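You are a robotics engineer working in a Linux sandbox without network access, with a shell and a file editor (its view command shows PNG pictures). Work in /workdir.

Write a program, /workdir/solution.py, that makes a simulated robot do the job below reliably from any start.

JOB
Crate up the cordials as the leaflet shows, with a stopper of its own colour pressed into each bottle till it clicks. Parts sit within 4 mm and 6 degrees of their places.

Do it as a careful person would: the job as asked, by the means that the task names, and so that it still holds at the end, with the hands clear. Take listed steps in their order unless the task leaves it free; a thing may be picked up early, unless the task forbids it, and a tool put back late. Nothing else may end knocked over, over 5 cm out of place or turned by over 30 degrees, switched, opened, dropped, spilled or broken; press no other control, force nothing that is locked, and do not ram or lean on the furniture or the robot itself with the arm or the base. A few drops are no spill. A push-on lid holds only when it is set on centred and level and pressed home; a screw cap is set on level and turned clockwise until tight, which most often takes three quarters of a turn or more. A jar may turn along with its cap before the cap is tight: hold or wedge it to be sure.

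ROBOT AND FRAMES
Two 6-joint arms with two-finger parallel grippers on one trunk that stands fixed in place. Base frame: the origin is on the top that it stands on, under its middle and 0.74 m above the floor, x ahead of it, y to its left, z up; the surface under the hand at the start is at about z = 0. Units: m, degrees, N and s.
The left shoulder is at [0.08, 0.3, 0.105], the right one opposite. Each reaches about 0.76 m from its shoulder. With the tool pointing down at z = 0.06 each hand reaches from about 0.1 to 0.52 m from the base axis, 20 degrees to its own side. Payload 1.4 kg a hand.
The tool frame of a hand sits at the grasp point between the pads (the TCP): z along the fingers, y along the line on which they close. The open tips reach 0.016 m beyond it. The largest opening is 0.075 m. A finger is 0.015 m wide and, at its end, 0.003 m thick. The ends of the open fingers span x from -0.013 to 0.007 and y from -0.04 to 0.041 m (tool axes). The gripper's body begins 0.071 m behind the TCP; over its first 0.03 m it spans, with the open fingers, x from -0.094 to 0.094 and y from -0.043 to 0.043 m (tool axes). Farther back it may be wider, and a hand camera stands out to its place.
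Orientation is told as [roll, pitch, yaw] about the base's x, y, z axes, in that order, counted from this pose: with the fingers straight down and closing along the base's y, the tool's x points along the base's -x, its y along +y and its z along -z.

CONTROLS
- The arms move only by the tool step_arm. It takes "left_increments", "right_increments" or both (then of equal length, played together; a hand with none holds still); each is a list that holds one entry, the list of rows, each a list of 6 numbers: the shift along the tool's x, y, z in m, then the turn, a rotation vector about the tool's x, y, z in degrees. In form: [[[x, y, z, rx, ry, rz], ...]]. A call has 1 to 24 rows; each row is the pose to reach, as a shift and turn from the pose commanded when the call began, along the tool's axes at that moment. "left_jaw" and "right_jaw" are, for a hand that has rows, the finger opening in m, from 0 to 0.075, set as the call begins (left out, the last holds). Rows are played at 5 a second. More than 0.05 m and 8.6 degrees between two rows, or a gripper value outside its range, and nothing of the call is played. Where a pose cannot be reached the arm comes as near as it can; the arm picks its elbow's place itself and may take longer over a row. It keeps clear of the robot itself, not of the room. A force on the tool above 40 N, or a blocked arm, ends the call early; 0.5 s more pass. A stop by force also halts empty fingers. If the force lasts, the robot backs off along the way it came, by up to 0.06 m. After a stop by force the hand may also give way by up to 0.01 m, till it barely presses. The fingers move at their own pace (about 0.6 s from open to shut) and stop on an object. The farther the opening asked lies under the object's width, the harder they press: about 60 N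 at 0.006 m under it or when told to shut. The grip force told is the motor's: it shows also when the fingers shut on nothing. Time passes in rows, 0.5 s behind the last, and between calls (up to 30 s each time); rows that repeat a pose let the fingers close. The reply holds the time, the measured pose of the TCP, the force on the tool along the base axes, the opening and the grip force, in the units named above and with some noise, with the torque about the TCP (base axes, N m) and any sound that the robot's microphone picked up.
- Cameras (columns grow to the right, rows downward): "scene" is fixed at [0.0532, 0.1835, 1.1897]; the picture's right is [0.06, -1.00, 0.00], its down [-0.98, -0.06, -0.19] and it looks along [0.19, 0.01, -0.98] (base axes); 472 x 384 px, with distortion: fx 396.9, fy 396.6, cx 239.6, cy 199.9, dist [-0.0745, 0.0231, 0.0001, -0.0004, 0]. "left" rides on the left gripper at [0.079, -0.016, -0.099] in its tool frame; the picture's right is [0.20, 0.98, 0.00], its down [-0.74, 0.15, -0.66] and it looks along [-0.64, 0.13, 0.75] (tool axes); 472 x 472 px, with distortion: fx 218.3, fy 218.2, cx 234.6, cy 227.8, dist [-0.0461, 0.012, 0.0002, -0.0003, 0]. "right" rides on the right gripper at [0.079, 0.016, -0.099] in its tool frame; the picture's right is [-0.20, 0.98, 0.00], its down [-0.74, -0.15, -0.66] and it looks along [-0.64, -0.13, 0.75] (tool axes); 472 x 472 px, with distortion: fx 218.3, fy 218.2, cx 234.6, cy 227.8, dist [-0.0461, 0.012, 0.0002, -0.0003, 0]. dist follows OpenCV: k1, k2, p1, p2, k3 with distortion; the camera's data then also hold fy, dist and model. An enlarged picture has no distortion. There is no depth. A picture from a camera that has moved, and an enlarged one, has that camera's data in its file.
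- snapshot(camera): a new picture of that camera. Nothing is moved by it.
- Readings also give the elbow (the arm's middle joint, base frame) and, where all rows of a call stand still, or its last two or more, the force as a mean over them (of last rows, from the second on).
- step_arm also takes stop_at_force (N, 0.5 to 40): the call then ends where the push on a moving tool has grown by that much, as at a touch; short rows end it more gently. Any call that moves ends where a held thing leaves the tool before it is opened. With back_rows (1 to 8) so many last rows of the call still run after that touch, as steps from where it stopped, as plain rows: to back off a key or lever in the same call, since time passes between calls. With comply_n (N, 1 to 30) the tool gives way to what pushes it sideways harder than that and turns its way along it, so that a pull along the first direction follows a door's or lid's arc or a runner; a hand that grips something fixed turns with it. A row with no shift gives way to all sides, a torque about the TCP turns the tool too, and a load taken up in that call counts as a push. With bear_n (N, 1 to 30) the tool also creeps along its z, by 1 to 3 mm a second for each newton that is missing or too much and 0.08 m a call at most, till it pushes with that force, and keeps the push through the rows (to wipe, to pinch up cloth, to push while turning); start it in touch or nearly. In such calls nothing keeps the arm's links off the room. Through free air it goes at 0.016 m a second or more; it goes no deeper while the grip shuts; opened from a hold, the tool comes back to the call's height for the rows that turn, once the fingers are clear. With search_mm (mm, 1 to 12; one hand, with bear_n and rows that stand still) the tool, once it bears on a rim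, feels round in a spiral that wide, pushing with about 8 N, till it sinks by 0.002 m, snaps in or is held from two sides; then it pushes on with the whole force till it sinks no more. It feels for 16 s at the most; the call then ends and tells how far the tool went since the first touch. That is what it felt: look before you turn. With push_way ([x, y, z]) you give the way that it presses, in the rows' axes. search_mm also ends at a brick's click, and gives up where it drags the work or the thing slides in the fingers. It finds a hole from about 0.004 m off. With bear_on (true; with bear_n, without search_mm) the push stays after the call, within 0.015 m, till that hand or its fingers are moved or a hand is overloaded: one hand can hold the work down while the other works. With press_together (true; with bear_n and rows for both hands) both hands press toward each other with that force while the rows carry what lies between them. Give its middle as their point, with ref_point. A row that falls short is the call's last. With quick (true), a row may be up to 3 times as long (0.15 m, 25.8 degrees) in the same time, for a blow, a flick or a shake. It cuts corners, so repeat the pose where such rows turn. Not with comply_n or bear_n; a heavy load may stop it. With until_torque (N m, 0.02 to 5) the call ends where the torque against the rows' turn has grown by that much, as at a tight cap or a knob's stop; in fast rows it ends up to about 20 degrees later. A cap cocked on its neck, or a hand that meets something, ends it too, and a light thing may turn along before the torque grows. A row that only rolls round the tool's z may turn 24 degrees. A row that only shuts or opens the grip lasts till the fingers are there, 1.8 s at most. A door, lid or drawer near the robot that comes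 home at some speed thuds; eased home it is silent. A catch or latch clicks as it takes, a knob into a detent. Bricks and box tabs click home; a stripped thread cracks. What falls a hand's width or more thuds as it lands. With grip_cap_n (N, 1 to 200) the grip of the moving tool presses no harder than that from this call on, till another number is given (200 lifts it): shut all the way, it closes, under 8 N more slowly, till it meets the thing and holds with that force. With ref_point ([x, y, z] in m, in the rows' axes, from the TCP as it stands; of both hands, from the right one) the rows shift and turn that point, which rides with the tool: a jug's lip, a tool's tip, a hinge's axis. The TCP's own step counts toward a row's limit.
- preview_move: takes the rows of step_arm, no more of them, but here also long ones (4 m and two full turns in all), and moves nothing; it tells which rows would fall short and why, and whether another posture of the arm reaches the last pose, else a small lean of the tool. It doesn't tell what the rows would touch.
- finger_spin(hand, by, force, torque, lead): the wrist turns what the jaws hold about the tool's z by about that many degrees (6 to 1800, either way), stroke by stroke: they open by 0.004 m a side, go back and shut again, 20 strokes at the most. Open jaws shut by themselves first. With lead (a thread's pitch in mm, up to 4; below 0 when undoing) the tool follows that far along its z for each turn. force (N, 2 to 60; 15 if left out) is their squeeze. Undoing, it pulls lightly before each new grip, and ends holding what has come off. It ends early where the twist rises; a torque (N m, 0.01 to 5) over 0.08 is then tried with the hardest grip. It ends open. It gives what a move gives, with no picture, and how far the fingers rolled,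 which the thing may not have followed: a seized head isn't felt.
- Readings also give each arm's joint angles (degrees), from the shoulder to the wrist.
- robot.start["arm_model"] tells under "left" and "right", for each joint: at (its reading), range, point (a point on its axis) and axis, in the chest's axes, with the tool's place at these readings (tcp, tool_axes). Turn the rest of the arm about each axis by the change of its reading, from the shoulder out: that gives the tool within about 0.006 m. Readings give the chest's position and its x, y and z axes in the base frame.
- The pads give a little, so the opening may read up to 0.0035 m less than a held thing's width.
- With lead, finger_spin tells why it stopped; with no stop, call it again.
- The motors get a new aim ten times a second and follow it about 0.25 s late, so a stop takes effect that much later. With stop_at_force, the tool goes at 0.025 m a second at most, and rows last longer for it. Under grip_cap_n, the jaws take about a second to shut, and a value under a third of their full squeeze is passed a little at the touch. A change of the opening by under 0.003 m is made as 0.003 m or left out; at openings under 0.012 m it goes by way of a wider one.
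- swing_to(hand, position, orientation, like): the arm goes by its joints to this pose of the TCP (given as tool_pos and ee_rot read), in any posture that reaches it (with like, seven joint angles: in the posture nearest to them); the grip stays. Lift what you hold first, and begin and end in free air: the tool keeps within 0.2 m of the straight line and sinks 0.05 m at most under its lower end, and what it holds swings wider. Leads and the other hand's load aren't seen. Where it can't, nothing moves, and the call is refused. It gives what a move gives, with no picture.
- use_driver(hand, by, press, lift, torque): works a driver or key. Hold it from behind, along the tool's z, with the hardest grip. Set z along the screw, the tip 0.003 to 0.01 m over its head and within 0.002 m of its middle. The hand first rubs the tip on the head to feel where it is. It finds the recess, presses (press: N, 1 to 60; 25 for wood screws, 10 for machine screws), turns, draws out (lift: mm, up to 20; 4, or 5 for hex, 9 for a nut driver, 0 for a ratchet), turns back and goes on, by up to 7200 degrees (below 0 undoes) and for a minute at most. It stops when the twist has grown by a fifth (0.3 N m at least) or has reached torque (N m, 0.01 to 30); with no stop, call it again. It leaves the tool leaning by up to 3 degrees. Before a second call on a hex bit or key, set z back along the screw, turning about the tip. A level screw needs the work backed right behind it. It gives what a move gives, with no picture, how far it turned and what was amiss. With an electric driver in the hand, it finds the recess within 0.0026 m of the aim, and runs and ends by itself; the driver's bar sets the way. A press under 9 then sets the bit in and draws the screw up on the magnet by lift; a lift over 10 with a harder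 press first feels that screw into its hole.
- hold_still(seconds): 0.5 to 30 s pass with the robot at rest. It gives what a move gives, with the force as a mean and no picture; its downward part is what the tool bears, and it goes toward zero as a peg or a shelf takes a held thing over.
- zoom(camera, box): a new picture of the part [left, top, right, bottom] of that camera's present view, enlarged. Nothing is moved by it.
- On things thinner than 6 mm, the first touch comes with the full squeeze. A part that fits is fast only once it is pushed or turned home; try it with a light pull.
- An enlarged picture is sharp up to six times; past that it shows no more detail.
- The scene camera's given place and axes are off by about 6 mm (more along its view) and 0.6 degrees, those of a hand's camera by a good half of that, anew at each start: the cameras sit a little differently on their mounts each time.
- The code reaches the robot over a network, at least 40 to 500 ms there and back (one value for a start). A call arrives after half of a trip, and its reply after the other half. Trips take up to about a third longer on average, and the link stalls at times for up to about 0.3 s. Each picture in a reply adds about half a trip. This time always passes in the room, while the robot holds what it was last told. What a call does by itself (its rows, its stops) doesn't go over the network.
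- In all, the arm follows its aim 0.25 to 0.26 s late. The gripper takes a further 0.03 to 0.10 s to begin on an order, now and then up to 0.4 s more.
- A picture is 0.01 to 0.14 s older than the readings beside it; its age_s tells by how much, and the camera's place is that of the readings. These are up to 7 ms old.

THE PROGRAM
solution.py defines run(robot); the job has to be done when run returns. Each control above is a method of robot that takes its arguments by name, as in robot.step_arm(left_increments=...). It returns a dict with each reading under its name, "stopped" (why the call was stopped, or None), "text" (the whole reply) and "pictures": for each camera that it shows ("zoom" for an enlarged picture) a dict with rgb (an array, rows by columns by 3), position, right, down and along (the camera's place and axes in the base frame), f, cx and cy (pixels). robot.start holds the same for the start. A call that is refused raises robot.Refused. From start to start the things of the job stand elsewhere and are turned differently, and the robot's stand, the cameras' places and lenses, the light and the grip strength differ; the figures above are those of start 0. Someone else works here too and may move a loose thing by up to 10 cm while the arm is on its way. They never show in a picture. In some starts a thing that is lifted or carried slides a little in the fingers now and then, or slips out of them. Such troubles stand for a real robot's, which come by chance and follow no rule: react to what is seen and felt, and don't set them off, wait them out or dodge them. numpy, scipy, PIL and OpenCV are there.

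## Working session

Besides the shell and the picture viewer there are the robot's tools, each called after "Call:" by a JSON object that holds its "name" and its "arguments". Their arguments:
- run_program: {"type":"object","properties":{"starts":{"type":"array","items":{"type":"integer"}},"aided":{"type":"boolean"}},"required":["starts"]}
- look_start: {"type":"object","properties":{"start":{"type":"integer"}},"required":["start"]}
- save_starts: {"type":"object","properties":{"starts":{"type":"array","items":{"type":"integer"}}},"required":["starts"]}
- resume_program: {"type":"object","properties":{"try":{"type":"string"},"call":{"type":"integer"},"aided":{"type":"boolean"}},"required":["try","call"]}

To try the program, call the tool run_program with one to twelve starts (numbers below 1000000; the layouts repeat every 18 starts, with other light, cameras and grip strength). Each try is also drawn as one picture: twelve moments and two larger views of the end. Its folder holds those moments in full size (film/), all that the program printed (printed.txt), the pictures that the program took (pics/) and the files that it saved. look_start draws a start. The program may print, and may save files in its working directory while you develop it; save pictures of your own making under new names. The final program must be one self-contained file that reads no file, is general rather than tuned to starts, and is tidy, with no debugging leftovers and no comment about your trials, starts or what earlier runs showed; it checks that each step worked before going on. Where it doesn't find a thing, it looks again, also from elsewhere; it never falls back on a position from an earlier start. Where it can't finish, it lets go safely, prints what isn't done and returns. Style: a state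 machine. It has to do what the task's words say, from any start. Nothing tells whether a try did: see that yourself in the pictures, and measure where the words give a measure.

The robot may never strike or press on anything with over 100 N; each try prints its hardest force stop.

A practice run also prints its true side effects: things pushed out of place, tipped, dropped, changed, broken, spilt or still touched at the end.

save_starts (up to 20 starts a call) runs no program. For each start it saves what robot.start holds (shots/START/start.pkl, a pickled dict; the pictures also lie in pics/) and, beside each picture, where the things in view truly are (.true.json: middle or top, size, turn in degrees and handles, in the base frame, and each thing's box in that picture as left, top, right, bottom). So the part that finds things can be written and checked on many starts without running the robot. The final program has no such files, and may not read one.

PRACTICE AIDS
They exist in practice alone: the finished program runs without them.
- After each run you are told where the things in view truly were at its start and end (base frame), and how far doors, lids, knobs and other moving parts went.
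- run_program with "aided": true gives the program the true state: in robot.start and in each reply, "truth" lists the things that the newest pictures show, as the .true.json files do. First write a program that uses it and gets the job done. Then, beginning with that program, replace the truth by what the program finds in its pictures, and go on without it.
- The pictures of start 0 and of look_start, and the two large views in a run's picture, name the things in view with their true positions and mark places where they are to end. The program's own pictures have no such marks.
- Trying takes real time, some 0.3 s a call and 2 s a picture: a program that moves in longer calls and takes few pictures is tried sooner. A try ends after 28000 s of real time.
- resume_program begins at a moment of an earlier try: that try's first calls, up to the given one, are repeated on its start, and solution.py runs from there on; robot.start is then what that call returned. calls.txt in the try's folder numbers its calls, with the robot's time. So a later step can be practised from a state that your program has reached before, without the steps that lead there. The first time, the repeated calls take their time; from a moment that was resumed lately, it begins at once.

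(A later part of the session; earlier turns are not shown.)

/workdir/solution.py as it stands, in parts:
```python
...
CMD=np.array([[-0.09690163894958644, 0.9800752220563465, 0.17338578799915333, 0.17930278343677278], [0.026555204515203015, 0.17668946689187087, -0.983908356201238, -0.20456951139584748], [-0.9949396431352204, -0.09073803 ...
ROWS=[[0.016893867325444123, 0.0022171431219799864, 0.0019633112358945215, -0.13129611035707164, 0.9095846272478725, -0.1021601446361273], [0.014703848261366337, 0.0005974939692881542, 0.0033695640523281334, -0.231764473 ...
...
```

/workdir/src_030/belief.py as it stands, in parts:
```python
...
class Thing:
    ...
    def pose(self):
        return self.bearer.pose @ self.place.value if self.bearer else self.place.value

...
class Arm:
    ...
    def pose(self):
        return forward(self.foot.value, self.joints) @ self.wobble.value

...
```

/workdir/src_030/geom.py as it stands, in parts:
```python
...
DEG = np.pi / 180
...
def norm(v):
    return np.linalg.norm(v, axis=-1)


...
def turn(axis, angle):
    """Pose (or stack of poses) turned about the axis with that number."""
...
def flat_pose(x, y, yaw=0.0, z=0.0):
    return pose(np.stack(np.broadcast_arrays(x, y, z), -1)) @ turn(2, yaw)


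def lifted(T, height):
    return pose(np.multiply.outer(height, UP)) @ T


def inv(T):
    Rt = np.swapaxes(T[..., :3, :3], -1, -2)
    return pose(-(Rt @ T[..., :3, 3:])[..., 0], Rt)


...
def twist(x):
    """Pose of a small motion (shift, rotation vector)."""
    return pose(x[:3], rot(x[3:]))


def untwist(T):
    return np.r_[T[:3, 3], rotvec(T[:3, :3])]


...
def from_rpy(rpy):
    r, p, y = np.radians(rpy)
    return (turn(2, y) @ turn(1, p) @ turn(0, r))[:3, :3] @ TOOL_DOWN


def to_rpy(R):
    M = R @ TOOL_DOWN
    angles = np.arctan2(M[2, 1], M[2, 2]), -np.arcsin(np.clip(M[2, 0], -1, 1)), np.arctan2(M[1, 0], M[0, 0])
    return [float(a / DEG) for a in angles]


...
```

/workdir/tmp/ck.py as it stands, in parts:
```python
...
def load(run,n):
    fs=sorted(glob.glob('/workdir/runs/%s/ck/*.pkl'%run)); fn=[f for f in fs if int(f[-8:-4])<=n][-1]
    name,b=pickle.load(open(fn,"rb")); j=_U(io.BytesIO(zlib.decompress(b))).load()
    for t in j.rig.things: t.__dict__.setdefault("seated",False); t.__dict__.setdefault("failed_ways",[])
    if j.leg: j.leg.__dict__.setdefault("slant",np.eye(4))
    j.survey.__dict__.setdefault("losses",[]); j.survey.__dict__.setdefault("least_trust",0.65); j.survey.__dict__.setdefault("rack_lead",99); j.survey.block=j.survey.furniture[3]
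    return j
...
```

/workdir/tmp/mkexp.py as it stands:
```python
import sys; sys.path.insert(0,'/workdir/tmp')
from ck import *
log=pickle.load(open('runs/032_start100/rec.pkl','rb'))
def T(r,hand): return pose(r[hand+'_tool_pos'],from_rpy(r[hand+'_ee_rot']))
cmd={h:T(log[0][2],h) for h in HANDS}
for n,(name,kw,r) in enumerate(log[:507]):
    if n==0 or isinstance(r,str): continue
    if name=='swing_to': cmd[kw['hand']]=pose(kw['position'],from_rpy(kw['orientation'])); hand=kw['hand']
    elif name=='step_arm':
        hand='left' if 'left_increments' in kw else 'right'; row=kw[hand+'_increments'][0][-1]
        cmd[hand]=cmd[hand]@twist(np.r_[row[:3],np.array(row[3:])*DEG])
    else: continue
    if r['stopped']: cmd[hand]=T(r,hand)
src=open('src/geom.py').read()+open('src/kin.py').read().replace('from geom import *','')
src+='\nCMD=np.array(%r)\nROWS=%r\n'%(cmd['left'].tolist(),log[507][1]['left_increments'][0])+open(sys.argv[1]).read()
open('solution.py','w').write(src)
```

Call:
{"name": "resume_program", "arguments": {"try": "032_start100", "call": 506, "aided": true}}

```text
start 100: the program ran to its end; ended at 1131 s after 79 calls; force stops 0; side effects: cc bottle is still touched; picture: runs/033_start100/film.png
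truly, at the start (base frame, m): cordial crate middle [0.365, 0.013, 0.037], turned -77.0 degrees; long divider middle [0.47, 0.29, 0.055], turned -70.0 degrees; short divider middle [0.376, 0.257, 0.055], turned -70.0 degrees; short divider middle [0.423, 0.274, 0.055], turned -70.0 degrees; plum cordial bottle middle [0.394, -0.242, 0.083], turned -8.0 degrees; apple cordial bottle middle [0.195, -0.207, 0.083], turned 33.0 degrees; rhubarb cordial bottle middle [0.58, -0.191, 0.083], turned 44.0 degrees; rhubarb cordial bottle middle [0.548, -0.28, 0.083], turned 84.0 degrees; apple cordial bottle middle [0.555, -0.103, 0.083], turned -150.0 degrees; plum cordial bottle middle [0.326, -0.374, 0.083], turned -40.0 degrees; purple stopper middle [0.241, -0.392, 0.015], turned 38.0 degrees; yellow stopper middle [0.21, 0.294, 0.015], turned -162.0 degrees; pink stopper middle [0.356, -0.127, 0.015], turned -91.0 degrees; pink stopper middle [0.158, 0.018, 0.015], turned -15.0 degrees; yellow stopper middle [0.285, -0.216, 0.015], turned 22.0 degrees; purple stopper middle [0.2, 0.22, 0.015], turned 21.0 degrees
truly, at the end (base frame, m): cordial crate middle [0.365, 0.013, 0.037], turned -77.0 degrees; long divider middle [0.365, 0.012, 0.051], turned -77.0 degrees; short divider middle [0.359, 0.041, 0.051], turned 9.0 degrees; short divider middle [0.372, -0.017, 0.051], turned 10.0 degrees; plum cordial bottle middle [0.349, -0.051, 0.091], turned 25.0 degrees; apple cordial bottle middle [0.192, -0.199, 0.191], turned 35.0 degrees; rhubarb cordial bottle middle [0.58, -0.191, 0.083], turned 44.0 degrees; rhubarb cordial bottle middle [0.406, -0.039, 0.091], turned 97.0 degrees; apple cordial bottle middle [0.394, 0.015, 0.091], turned -137.0 degrees; plum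 cordial bottle middle [0.38, 0.075, 0.091], turned -6.0 degrees; purple stopper middle [0.241, -0.392, 0.015], turned 38.0 degrees; yellow stopper middle [0.21, 0.294, 0.015], turned -162.0 degrees; pink stopper middle [0.356, -0.127, 0.015], turned -91.0 degrees; pink stopper middle [0.158, 0.018, 0.015], turned -15.0 degrees; yellow stopper middle [0.285, -0.216, 0.015], turned 22.0 degrees; purple stopper middle [0.2, 0.22, 0.015], turned 21.0 degrees
rise n 3 dt 1.4 err 48 -> 50 moved [ 0.8 -3.9 77.5] 
still n 3 dt 1.4 err 45 -> 45 moved [ 0.  -0.1  0.2] 
still n 6 dt 2.0 err 44 -> 44 moved [-0.2  0.2 -0.4] 
still n 12 dt 3.2 err 45 -> 44 moved [0.1 0.4 0.2] 
507 n 6 dt 2.5 err 47 -> 64 moved [ -0.5  -0.6 -25.7] stopped in row 6 (left hand): the arm was blocked; t
up 1 n 4 dt 1.6 err 47 -> 49 moved [-1.2  0.7  1.9] 
up 1 n 10 dt 2.8 err 47 -> 46 moved [-0.7  0.1 11.5] 
up 2 n 4 dt 1.6 err 46 -> 45 moved [0.3 0.1 8.8] 
up 2 n 10 dt 2.8 err 49 -> 42 moved [ 0.1 -0.1 27.8] 
up 4 n 4 dt 1.6 err 45 -> 41 moved [ 1.1  0.8 20.3] 
up 4 n 10 dt 2.8 err 44 -> 39 moved [ 0.7  1.5 44.6] 
up 8 n 4 dt 1.6 err 43 -> 42 moved [-0.3  2.6 33.1] 
up 8 n 10 dt 2.8 err 48 -> 39 moved [-1.   0.1 89.7] 
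down 1 n 4 dt 2.1 err 51 -> 67 moved [ -2.    6.1 -19.5] stopped in row 4 (left hand): the arm was blocked; t
down 1 n 10 dt 2.8 err 49 -> 43 moved [-0.7  0.5 -3.9] 
down 2 n 4 dt 1.6 err 48 -> 41 moved [ 0.1  0.1 -1.2] 
down 2 n 10 dt 2.8 err 47 -> 41 moved [ -0.3   0.8 -14.5] 
down 4 n 4 dt 1.6 err 48 -> 41 moved [-0.5  0.4 -8.9] 
down 4 n 10 dt 2.8 err 45 -> 40 moved [ -0.8   2.5 -35.1] 
up 2 +still n 10 dt 2.8 err 47 -> 42 moved [ 0.1  0.1 21.1] 
down 2 +still n 7 dt 2.2 err 47 -> 40 moved [-0.3  0.5 -3.9] 
rev up 2 n 8 dt 2.4 err 40 -> 46 moved [ 0.7  0.2 10.3] 
up 4 +still n 10 dt 2.8 err 46 -> 40 moved [-0.2  1.9 37.8] 
down 4 +still n 7 dt 2.1 err 49 -> 41 moved [ -0.9   0.3 -11.8] 
rev up 4 n 8 dt 2.4 err 40 -> 39 moved [ 0.1  0.8 33.1] 
h n 3 dt 1.9 err 39 -> 61 moved [ -3.4   4.3 -83.5] stopped in row 3 (left hand): the arm was blocked; t
```

```bash
cd /workdir; cat > tmp/x2.py <<'EOF'
np.set_printoptions(precision=1,suppress=True,linewidth=190)
import pickle
def run(robot):
    S={'cmd':CMD.copy(),'r':robot.hold_still(seconds=0.5)}; rec=[]
    foot=flat_pose(0.06,0.3); rng=np.random.default_rng(0)
    def meas(): r=S['r']; return pose(r['left_tool_pos'],from_rpy(r['left_ee_rot']))
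    def play(name,Ts):
        rows=[untwist(inv(S['cmd'])@T) for T in Ts]; rows=[[float(v) for v in np.r_[r[:3],r[3:]/DEG]] for r in rows]
        m0,t0,c0=meas(),S['r']['time_s'],S['cmd']
        S['r']=r=robot.step_arm(left_increments=[rows]); S['cmd']=Ts[-1]
        rec.append(dict(name=name,c0=c0,Ts=Ts,m0=m0,m1=meas(),dt=r['time_s']-t0,stop=r['stopped'],text=r['text'],F=r['left_ft_force'],M=r['left_wrist_torque']))
        if r['stopped']:
            S['r']=robot.swing_to(hand='left',position=[float(v) for v in A[:3,3]],orientation=to_rpy(A[:3,:3])); S['cmd']=A
        return bool(r['stopped'])
    def line(T,n=None): 
        st=untwist(inv(S['cmd'])@T); n=n or int(max(norm(st[:3])/.03,norm(st[3:])/(6*DEG)))+2; return [S['cmd']@twist(st*k/n) for k in range(1,n+1)]
    A=lifted(CMD,0.09)
    def home(up=True):
        play('h1',line(lifted(A,-0.03 if up else 0.03))); play('h2',line(A,2))
    play('rise',line(A,3))
    try:
        for k in range(6):
            home(); play('507',[A@twist(np.r_[r[:3],np.array(r[3:])*DEG]) for r in ROWS])
        for k in range(6):
            home(); play('down1',line(lifted(A,-0.004),4))
        for k in range(330):
            size=rng.choice([0.001,0.003,0.01,0.03]); turnsize=rng.choice([0,0.3,1,3])*DEG
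            d=rng.normal(size=3)*size*[.5,.5,1]; T=pose(S['cmd'][:3,3]+d)@pose(R=S['cmd'][:3,:3])@turn(1,rng.normal()*turnsize)
            off=(T-A)[:3,3]
            if np.abs(off[:2]).max()>0.025 or not -0.04<off[2]<0.06 or norm(untwist(inv(A)@T)[3:])>8*DEG: T=A
            Ts=line(T); n=len(Ts)+rng.choice([0,0,2,6]); Ts=line(T,n)+[T]*rng.choice([0,1,1,3])
            play('rnd',Ts)
    finally:
        pickle.dump(rec,open('exp.pkl','wb'))
        for name in ('h1','h2','507','down1','rnd'): print(name,sum(bool(r['stop']) for r in rec if r['name']==name),sum(r['name']==name for r in rec))
EOF
./py tmp/mkexp.py tmp/x2.py
```

```text
(no output)
```

Call:
{"name": "resume_program", "arguments": {"try": "032_start100", "call": 506, "aided": true}}

```text
start 100: the program ran to its end; ended at 1728 s after 405 calls; force stops 0; side effects: cc bottle is still touched; picture: runs/034_start100/film.png
truly, at the start (base frame, m): cordial crate middle [0.365, 0.013, 0.037], turned -77.0 degrees; long divider middle [0.47, 0.29, 0.055], turned -70.0 degrees; short divider middle [0.376, 0.257, 0.055], turned -70.0 degrees; short divider middle [0.423, 0.274, 0.055], turned -70.0 degrees; plum cordial bottle middle [0.394, -0.242, 0.083], turned -8.0 degrees; apple cordial bottle middle [0.195, -0.207, 0.083], turned 33.0 degrees; rhubarb cordial bottle middle [0.58, -0.191, 0.083], turned 44.0 degrees; rhubarb cordial bottle middle [0.548, -0.28, 0.083], turned 84.0 degrees; apple cordial bottle middle [0.555, -0.103, 0.083], turned -150.0 degrees; plum cordial bottle middle [0.326, -0.374, 0.083], turned -40.0 degrees; purple stopper middle [0.241, -0.392, 0.015], turned 38.0 degrees; yellow stopper middle [0.21, 0.294, 0.015], turned -162.0 degrees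; pink stopper middle [0.356, -0.127, 0.015], turned -91.0 degrees; pink stopper middle [0.158, 0.018, 0.015], turned -15.0 degrees; yellow stopper middle [0.285, -0.216, 0.015], turned 22.0 degrees; purple stopper middle [0.2, 0.22, 0.015], turned 21.0 degrees
truly, at the end (base frame, m): cordial crate middle [0.365, 0.013, 0.037], turned -77.0 degrees; long divider middle [0.365, 0.012, 0.051], turned -77.0 degrees; short divider middle [0.359, 0.041, 0.051], turned 9.0 degrees; short divider middle [0.372, -0.017, 0.051], turned 10.0 degrees; plum cordial bottle middle [0.349, -0.051, 0.091], turned 25.0 degrees; apple cordial bottle middle [0.189, -0.216, 0.185], turned 28.0 degrees; rhubarb cordial bottle middle [0.58, -0.191, 0.083], turned 44.0 degrees; rhubarb cordial bottle middle [0.406, -0.039, 0.091], turned 97.0 degrees; apple cordial bottle middle [0.394, 0.015, 0.091], turned -137.0 degrees; plum cordial bottle middle [0.38, 0.075, 0.091], turned -6.0 degrees; purple stopper middle [0.241, -0.392, 0.015], turned 38.0 degrees; yellow stopper middle [0.21, 0.294, 0.015], turned -162.0 degrees; pink stopper middle [0.356, -0.127, 0.015], turned -91.0 degrees; pink stopper middle [0.158, 0.018, 0.015], turned -15.0 degrees; yellow stopper middle [0.285, -0.216, 0.015], turned 22.0 degrees; purple stopper middle [0.2, 0.22, 0.015], turned 21.0 degrees
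h1 1 12
h2 0 12
507 5 6
down1 1 6
rnd 30 330
```

```bash
cd /workdir && ls && ls src && wc -l src/*.py && ls runs | tail -20 && cat tmp/mkexp.py && ls tmp/x*.py
```

```text
build.py
dev.py
lg
log.txt
mont.py
pics
py
runs
shots
solution.py
src
src_019
src_021
src_022
src_025
src_027
src_029
src_030
start0
tmp
belief.py
geom.py
job.py
kin.py
kin0.py
lab.py
look.py
plan.py
rig.py
shapes.py
space.py
survey.py
vision.py
   228 src/belief.py
   140 src/geom.py
   476 src/job.py
   114 src/kin.py
    33 src/kin0.py
    17 src/lab.py
   358 src/look.py
   198 src/plan.py
   239 src/rig.py
   306 src/shapes.py
   143 src/space.py
   405 src/survey.py
   219 src/vision.py
  2876 total
029_start106
029_start107
029_start96
029_start97
029_start98
029_start99
032_start100
032_start101
032_start102
032_start103
032_start104
032_start109
032_start116
032_start137
032_start155
032_start29
032_start98
032_start99
033_start100
034_start100
import sys; sys.path.insert(0,'/workdir/tmp')
from ck import *
log=pickle.load(open('runs/032_start100/rec.pkl','rb'))
def T(r,hand): return pose(r[hand+'_tool_pos'],from_rpy(r[hand+'_ee_rot']))
cmd={h:T(log[0][2],h) for h in HANDS}
for n,(name,kw,r) in enumerate(log[:507]):
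    if n==0 or isinstance(r,str): continue
    if name=='swing_to': cmd[kw['hand']]=pose(kw['position'],from_rpy(kw['orientation'])); hand=kw['hand']
    elif name=='step_arm':
        hand='left' if 'left_increments' in kw else 'right'; row=kw[hand+'_increments'][0][-1]
        cmd[hand]=cmd[hand]@twist(np.r_[row[:3],np.array(row[3:])*DEG])
    else: continue
    if r['stopped']: cmd[hand]=T(r,hand)
src=open('src/geom.py').read()+open('src/kin.py').read().replace('from geom import *','')
src+='\nCMD=np.array(%r)\nROWS=%r\n'%(cmd['left'].tolist(),log[507][1]['left_increments'][0])+open(sys.argv[1]).read()
open('solution.py','w').write(src)
tmp/x1.py
tmp/x2.py
```

```bash
cd /workdir && ./py build.py && cmp solution.py tmp/final_030.py && echo same; cat src/rig.py
```

```text
2826 lines
same
from space import *

# ---------------------------------------------------------------- driving the arms


class Trouble(Exception):
    """A step did not work as meant."""


class Drive(Arm):
    """Moves an arm. A joint trails its aim by its friction, so the aim runs that far ahead of where it should be."""
    FRICTION = np.radians([0.14, 0.18, 0.26, 0.15, 0.24, 0.22])
    FRICTION_PER_TORQUE = np.radians([0, 0.05, 0.05, 0.24, 0.24, 0.24])
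    STIFFNESS = np.array([80, 80, 80, 10, 10, 10.0])

    def __init__(self, rig, hand):
        super().__init__(rig.belief, hand, rig.robot.start)
        self.rig, self.aim, self.way, self.bias = rig, self.reading.copy(), np.zeros(6), np.zeros(6)
        self.held_width = 0.0

    def read(self, reply):
        T = pose(reply[self.hand + "_tool_pos"], from_rpy(reply[self.hand + "_ee_rot"]))
        q = inverse(self.nominal_foot, T)
        if np.isnan(q).any():
            q = np.radians((np.delete(reply[self.hand + "_joint angles"], 2) - READING_ZERO) * READING_SIGN[self.hand])
        self.take_reading(q)
        self.jaw = reply[self.hand + "_grip_width"]

    @property
    def lost_load(self):
        return self.load is not None and self.jaw < 0.45 * self.held_width

    def sag(self, q):
        """How far the aim must lie off a reading to bear the load and to push."""
        return -self.load_torques(link_frames(self.nominal_foot, q + self.zero.value)) / self.STIFFNESS

    def aim_for(self, q):
        friction = self.FRICTION + self.FRICTION_PER_TORQUE * np.abs(self.torques(q))
        return np.clip(q + self.sag(q) + self.bias + self.way * friction, LOWEST, HIGHEST)

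    def send(self, aims, jaw=None):
        """Plays one row for each aim."""
        while len(aims):
            poses = inv(forward(self.nominal_foot, self.aim)) @ forward(self.nominal_foot, np.array(aims[:24]))
            rows = [untwist(T) for T in poses]
            count = next((k for k, row in enumerate(rows) if norm(row[3:]) > 2.4), len(rows))
            rows = [[float(v) for v in np.r_[row[:3], row[3:] / DEG]] for row in rows[:count]]
            grip = {} if jaw is None else {self.hand + "_jaw": float(jaw)}
            for aim in aims[:count]:
                rest = aims[count - 1] - aim
                self.trail = np.where(np.abs(rest) > 1.5 * DEG, np.sign(rest), self.trail)
            reply = self.rig.call("step_arm", **{self.hand + "_increments": [rows]}, **grip)
            self.aim, aims, jaw = aims[count - 1], aims[count:], None
            if reply["stopped"] or "out of reach" in reply["text"]:
                for arm in self.rig.arms.values():
                    if arm is self or f"{arm.hand} hand" in str(reply["stopped"]):
                        arm.regain()
                raise Trouble(f"the {self.hand} arm was stopped")
            if self.lost_load:
                raise Trouble(f"the {self.load.name} has slipped out")

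    def regain(self):
        """Makes the aim known again after a stop, by sending the arm to where it is."""
        self.aim, self.way, self.bias, self.push = self.reading, np.zeros(6), np.zeros(6), 0.0
        aim = np.clip(self.reading + self.sag(self.reading) * (not self.lost_load), LOWEST, HIGHEST)
        T, like = forward(self.nominal_foot, aim), aim / DEG * READING_SIGN[self.hand] + READING_ZERO
        self.rig.call("swing_to", hand=self.hand, position=[float(v) for v in T[:3, 3]], orientation=to_rpy(T[:3, :3]),
                      like=[float(v) for v in np.insert(like, 2, 0)])
        self.aim = aim

    def follow(self, path, stride=0.035, jaw=None, learn=0.5, push=None):
        """Goes along a path of true postures, gently at both ends, while the downward push changes to a new value."""
        push = self.push if push is None else push
        lengths = np.r_[0, np.cumsum(np.maximum(travel(np.diff(path, axis=0)), 1e-9))]
        count = int(np.ceil(max(lengths[-1] / stride + 0.5, abs(push - self.push) / 3)))
        shares = np.convolve(np.ones(count), [0.25, 0.5, 0.25]) if count > 1 else np.array([0.7, 0.3])
        marks = np.unique(np.r_[np.cumsum(shares) / shares.sum() * lengths[-1], lengths[1:-1]])
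        postures = np.array([np.interp(marks, lengths, joint) for joint in np.transpose(path)]).T
        aims, last = [], self.reading
        for joints, self.push in zip(postures, np.interp(marks, lengths[[0, -1]], [self.push, push])):
            q = self.unbent(joints)
            moves = np.abs(q - last) > 0.04 * DEG
            self.way, last = np.where(moves, np.sign(q - last), self.way), np.where(moves, q, last)
            aims.append(self.aim_for(q))
        aims, self.push = self.within_row_limits(aims), push
        self.send(aims + aims[-1:], jaw)
        self.bias = self.bias + learn * np.clip(q - self.reading, -0.7 * DEG, 0.7 * DEG)

    def pulse(self, T, peak):
        """Pushes down ever harder at a pose and eases off again, all in one call."""
        joints, ramp, aims = self.posture_for(T), np.linspace(self.push, peak, 12), []
        if np.isnan(joints).any():
            joints = self.joints
        for self.push in np.r_[ramp[1:], peak, ramp[::-1]]:
            aims.append(self.aim_for(self.unbent(joints)))
        self.send(self.within_row_limits(aims))

    def within_row_limits(self, aims):
        rows, last = [], self.aim
        for aim in aims:
            step = untwist(inv(forward(self.nominal_foot, last)) @ forward(self.nominal_foot, aim))
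            rows += list(np.linspace(last, aim, int(max(norm(step[:3]) / 0.045, norm(step[3:]) / (7.5 * DEG))) + 2)[1:])
            last = aim
        return rows

    def posture_for(self, T):
        return inverse(self.foot.value, T @ inv(self.wobble.value))

    def glide(self, T, stride=0.012, **options):
        """Takes the tool along a straight line to a pose."""
        start = self.pose
        step = untwist(inv(start) @ T)
        shares = np.linspace(0, 1, int(norm(step[:3]) / 0.02) + 2)
        path = self.posture_for(start @ np.array([twist(step * share) for share in shares]))
        if np.isnan(path).any():
            raise Trouble(f"the {self.hand} arm is too short")
        self.follow(path, stride, **options)

    def miss(self, T, points):
        """How far points that ride on the tool are from where they would be with the tool at T."""
        return apply(self.pose, points) - apply(T, points)

    def distance_to(self, T):
        return norm((self.pose - T)[:3, 3])

    def settle(self, T, points=np.zeros((1, 3)), tolerance=0.0008):
        """Corrects the aim till these points on the tool are about where they should be. Height counts for less."""
        for leeway in (1, 1, 1, 1.3, 1.7, 2.2, 3):
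            if norm(self.miss(T, points) * [1, 1, 0.4]).max() < tolerance * leeway:
                break
            self.glide(T)

    def grip(self, jaw):
        self.send([self.aim] * 5, jaw)

    def let_go(self, jaw):
        """Opens the fingers, once what they hold bears its own weight."""
        if self.load and not self.lost_load:
            self.glide(self.pose, learn=0, push=9.81 * self.load.shape.mass)
        self.load, self.push = None, 0.0
        self.grip(jaw)

    def on_tool(self, jaw=0.0):
        """Balls of the hand, as open as it is or is to be, and of what it holds."""
        balls = hand_balls(self.hand, max(jaw, self.jaw))
        return np.r_[balls, moved_balls(self.load.place.value, self.load.shape.balls)] if self.load else balls


class Rig:
    """The robot: both arms, the cameras, and the things that they have found."""
    ROOM_BEHIND = {"leaflet": 0.135, "block": 0.5}  # the least distance from a thing's middle to the wall

    def __init__(self, robot):
        self.robot, self.belief, self.rng = robot, Belief(), np.random.default_rng(0)
        self.arms = {hand: Drive(self, hand) for hand in HANDS}
        self.lenses = {name: View(robot.start["pictures"][name], None) for name in CAMERAS}
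        self.scene = Estimate(self.belief, camera_pose(robot.start["pictures"]["scene"]),
                              np.array([0.006, 0.006, 0.01, 0.011, 0.011, 0.011]))
        for name, lens in self.lenses.items():
            lens.rgb, lens.camera = None, self.arms[name].camera if name in HANDS else self.scene.mounted
        self.things, self.heard, self.woods = [], "", {}

    def call(self, name, **arguments):
        """Calls a control of the robot, and takes in its readings and what it has heard."""
        try:
            reply = getattr(self.robot, name)(**arguments)
        except self.robot.Refused as refusal:
            raise Trouble(f"{name} was refused: {refusal}") from refusal
        if "left_tool_pos" in reply:
            for arm in self.arms.values():
                arm.read(reply)
        self.heard += str(reply.get("heard") or "")
        return reply

    def stand_balls(self):
        return np.concatenate([POLE_BALLS] + [moved_balls(arm.foot.value, FOOT_BALLS) for arm in self.arms.values()])

    def balls(self):
        """The whole robot as it may hide things, with room for the corners of the links."""
        arms = np.array([arm.balls() for arm in self.arms.values()])
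        arms[:, FIXED_COUNT + 1:LINK_COUNT, 3] += 0.015
        return np.r_[arms.reshape(-1, 4), self.stand_balls()]

    def fixed_balls(self, arm):
        """The parts of the robot that are in an arm's way wherever the other arm is."""
        return np.r_[self.stand_balls(), self.other(arm).balls()[:len(LINK_BALLS[0])]]

    def other(self, arm):
        return self.arms[OTHER[arm.hand]]

    def known(self):
        return [thing for thing in self.things if thing.known]

    def walls(self):
        """Upright planes (normal, distance) that fence off the wall behind the table, wherever that may be.

        The block lies along the table, and the leaflet stands about square to it.
        """
        things = [thing for thing in self.known() if thing.bearer is None]
        yaws = {thing.kind: yaw_of(thing.pose) for thing in things}
        if "block" in yaws:
            yaws = np.array([yaws["block"] % np.pi - np.pi / 2])
        else:
            yaws = yaws["leaflet"] + np.radians([-8, 8]) if "leaflet" in yaws else np.radians(range(-45, 46, 15))
        normals = circle(1, 0, yaws)
        distances = [normals @ thing.middle + self.ROOM_BEHIND.get(thing.kind, 0.1) for thing in things]
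        return np.c_[normals, np.max(distances + [np.full(len(yaws), 0.6)], 0)]

    def picture(self, name, middle=None, half=None):
        """A view from a camera: whole, or enlarged about a pixel."""
        lens = self.lenses[name]
        if middle is None:
            picture = self.call("snapshot", camera=name)["pictures"][name]
        else:
            half = np.clip(half, lens.size[0] / 12, lens.size[0] / 2) * lens.size / lens.size[0]
            middle = np.clip(middle, half, lens.size - half)
            frame = [int(round(v)) for v in np.r_[middle - half, middle + half]]
            picture = self.call("zoom", camera=name, box=frame)["pictures"]["zoom"]
        if name in HANDS:
            arm = self.arms[name]
            q = inverse(arm.nominal_foot, camera_pose(picture) @ inv(arm.nominal_mount))
            arm.take_reading(np.where(np.isnan(q), arm.reading, q))
        return View(picture, lens.camera)

    def picture_of(self, name, points):
        """A view from a camera, enlarged to just hold these points."""
        lens = self.lenses[name]
        uv = np.clip(lens.pixels(points), 0, lens.size)
        least = lens.size[0] / 2 * lens.focal[0] / norm(points.mean(0) - lens.camera()[0][:3, 3]) / 4000
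        half = max(((uv.max(0) - uv.min(0)) * lens.size[0] / lens.size).max() / 2 + 4, least)
        if half > lens.size[0] * 0.42:
            return self.picture(name)
        return self.picture(name, (uv.max(0) + uv.min(0)) / 2, half)

    def fit(self, view, wanted=None, search=True):
        """Fits the belief to a view. Returns the outline of each thing that it shows."""
        wanted = wanted or [thing for thing in self.known() if thing.kind not in ("leaflet", "rack")]
        outlines = fit_view(self.belief, view, wanted, self.known(), self.balls, self.rng, search)
        return {outline.thing: outline for outline in outlines}
```

```bash
cd /workdir && cat tmp/x2.py && cat > tmp/t87.py <<'EOF'
import sys; sys.path.insert(0,'/workdir/tmp')
from ck import *
E=pickle.load(open('runs/034_start100/exp.pkl','rb'))
print(len(E), E[0].keys())
e=E[0]
for k,v in e.items(): print(k, type(v), np.shape(v) if not isinstance(v,(str,type(None))) else v)
EOF
./py tmp/t87.py
```

```text
np.set_printoptions(precision=1,suppress=True,linewidth=190)
import pickle
def run(robot):
    S={'cmd':CMD.copy(),'r':robot.hold_still(seconds=0.5)}; rec=[]
    foot=flat_pose(0.06,0.3); rng=np.random.default_rng(0)
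    def meas(): r=S['r']; return pose(r['left_tool_pos'],from_rpy(r['left_ee_rot']))
    def play(name,Ts):
        rows=[untwist(inv(S['cmd'])@T) for T in Ts]; rows=[[float(v) for v in np.r_[r[:3],r[3:]/DEG]] for r in rows]
        m0,t0,c0=meas(),S['r']['time_s'],S['cmd']
        S['r']=r=robot.step_arm(left_increments=[rows]); S['cmd']=Ts[-1]
        rec.append(dict(name=name,c0=c0,Ts=Ts,m0=m0,m1=meas(),dt=r['time_s']-t0,stop=r['stopped'],text=r['text'],F=r['left_ft_force'],M=r['left_wrist_torque']))
        if r['stopped']:
            S['r']=robot.swing_to(hand='left',position=[float(v) for v in A[:3,3]],orientation=to_rpy(A[:3,:3])); S['cmd']=A
        return bool(r['stopped'])
    def line(T,n=None): 
        st=untwist(inv(S['cmd'])@T); n=n or int(max(norm(st[:3])/.03,norm(st[3:])/(6*DEG)))+2; return [S['cmd']@twist(st*k/n) for k in range(1,n+1)]
    A=lifted(CMD,0.09)
    def home(up=True):
        play('h1',line(lifted(A,-0.03 if up else 0.03))); play('h2',line(A,2))
    play('rise',line(A,3))
    try:
        for k in range(6):
            home(); play('507',[A@twist(np.r_[r[:3],np.array(r[3:])*DEG]) for r in ROWS])
        for k in range(6):
            home(); play('down1',line(lifted(A,-0.004),4))
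        for k in range(330):
            size=rng.choice([0.001,0.003,0.01,0.03]); turnsize=rng.choice([0,0.3,1,3])*DEG
            d=rng.normal(size=3)*size*[.5,.5,1]; T=pose(S['cmd'][:3,3]+d)@pose(R=S['cmd'][:3,:3])@turn(1,rng.normal()*turnsize)
            off=(T-A)[:3,3]
            if np.abs(off[:2]).max()>0.025 or not -0.04<off[2]<0.06 or norm(untwist(inv(A)@T)[3:])>8*DEG: T=A
            Ts=line(T); n=len(Ts)+rng.choice([0,0,2,6]); Ts=line(T,n)+[T]*rng.choice([0,1,1,3])
            play('rnd',Ts)
    finally:
        pickle.dump(rec,open('exp.pkl','wb'))
        for name in ('h1','h2','507','down1','rnd'): print(name,sum(bool(r['stop']) for r in rec if r['name']==name),sum(r['name']==name for r in rec))
367 dict_keys(['name', 'c0', 'Ts', 'm0', 'm1', 'dt', 'stop', 'text', 'F', 'M'])
name <class 'str'> rise
c0 <class 'numpy.ndarray'> (4, 4)
Ts <class 'list'> (3, 4, 4)
m0 <class 'numpy.ndarray'> (4, 4)
m1 <class 'numpy.ndarray'> (4, 4)
dt <class 'float'> ()
stop <class 'NoneType'> None
text <class 'str'> time_s: 1006.7
left_tool_pos: [0.1787, -0.2038, 0.2955]
left_ee_rot: [-30.3, -78.5, -49.2]
left_ft_force: [1.1, -2.9, -2.8]
left_wrist_torque: [-0.08, 0.0, -0.04]
left_grip_width: 0.0263
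left_grasp_force: 57.0
left_joint angles: [74.6, 3.7, 0.0, 97.3, -1.1, 84.6, 4.9]
left_elbow: [0.07, 0.2641, 0.368]
right_tool_pos: [-0.0841, -0.1683, 0.2733]
right_ee_rot: [35.7, 9.9, 45.9]
right_ft_force: [-0.2, 0.4, 0.2]
right_wrist_torque: [0.02, -0.03, -0.01]
right_grip_width: 0.0748
right_grasp_force: 0.0
right_joint angles: [104.2, -34.2, 0.0, 104.0, 82.3, 64.9, 67.8]
right_elbow: [0.0919, -0.4241, 0.3232]
left joints allow a turn about the tool's z of: [120.0, -110.0]
chest position: [-0.0, -0.0001, 0.1049]
chest axes: [[1.0, 0.0, 0.0], [0.0, 1.0, 0.0], [0.0, 0.0, 1.0]]
stops so far: 2
F <class 'list'> (3,)
M <class 'list'> (3,)
```

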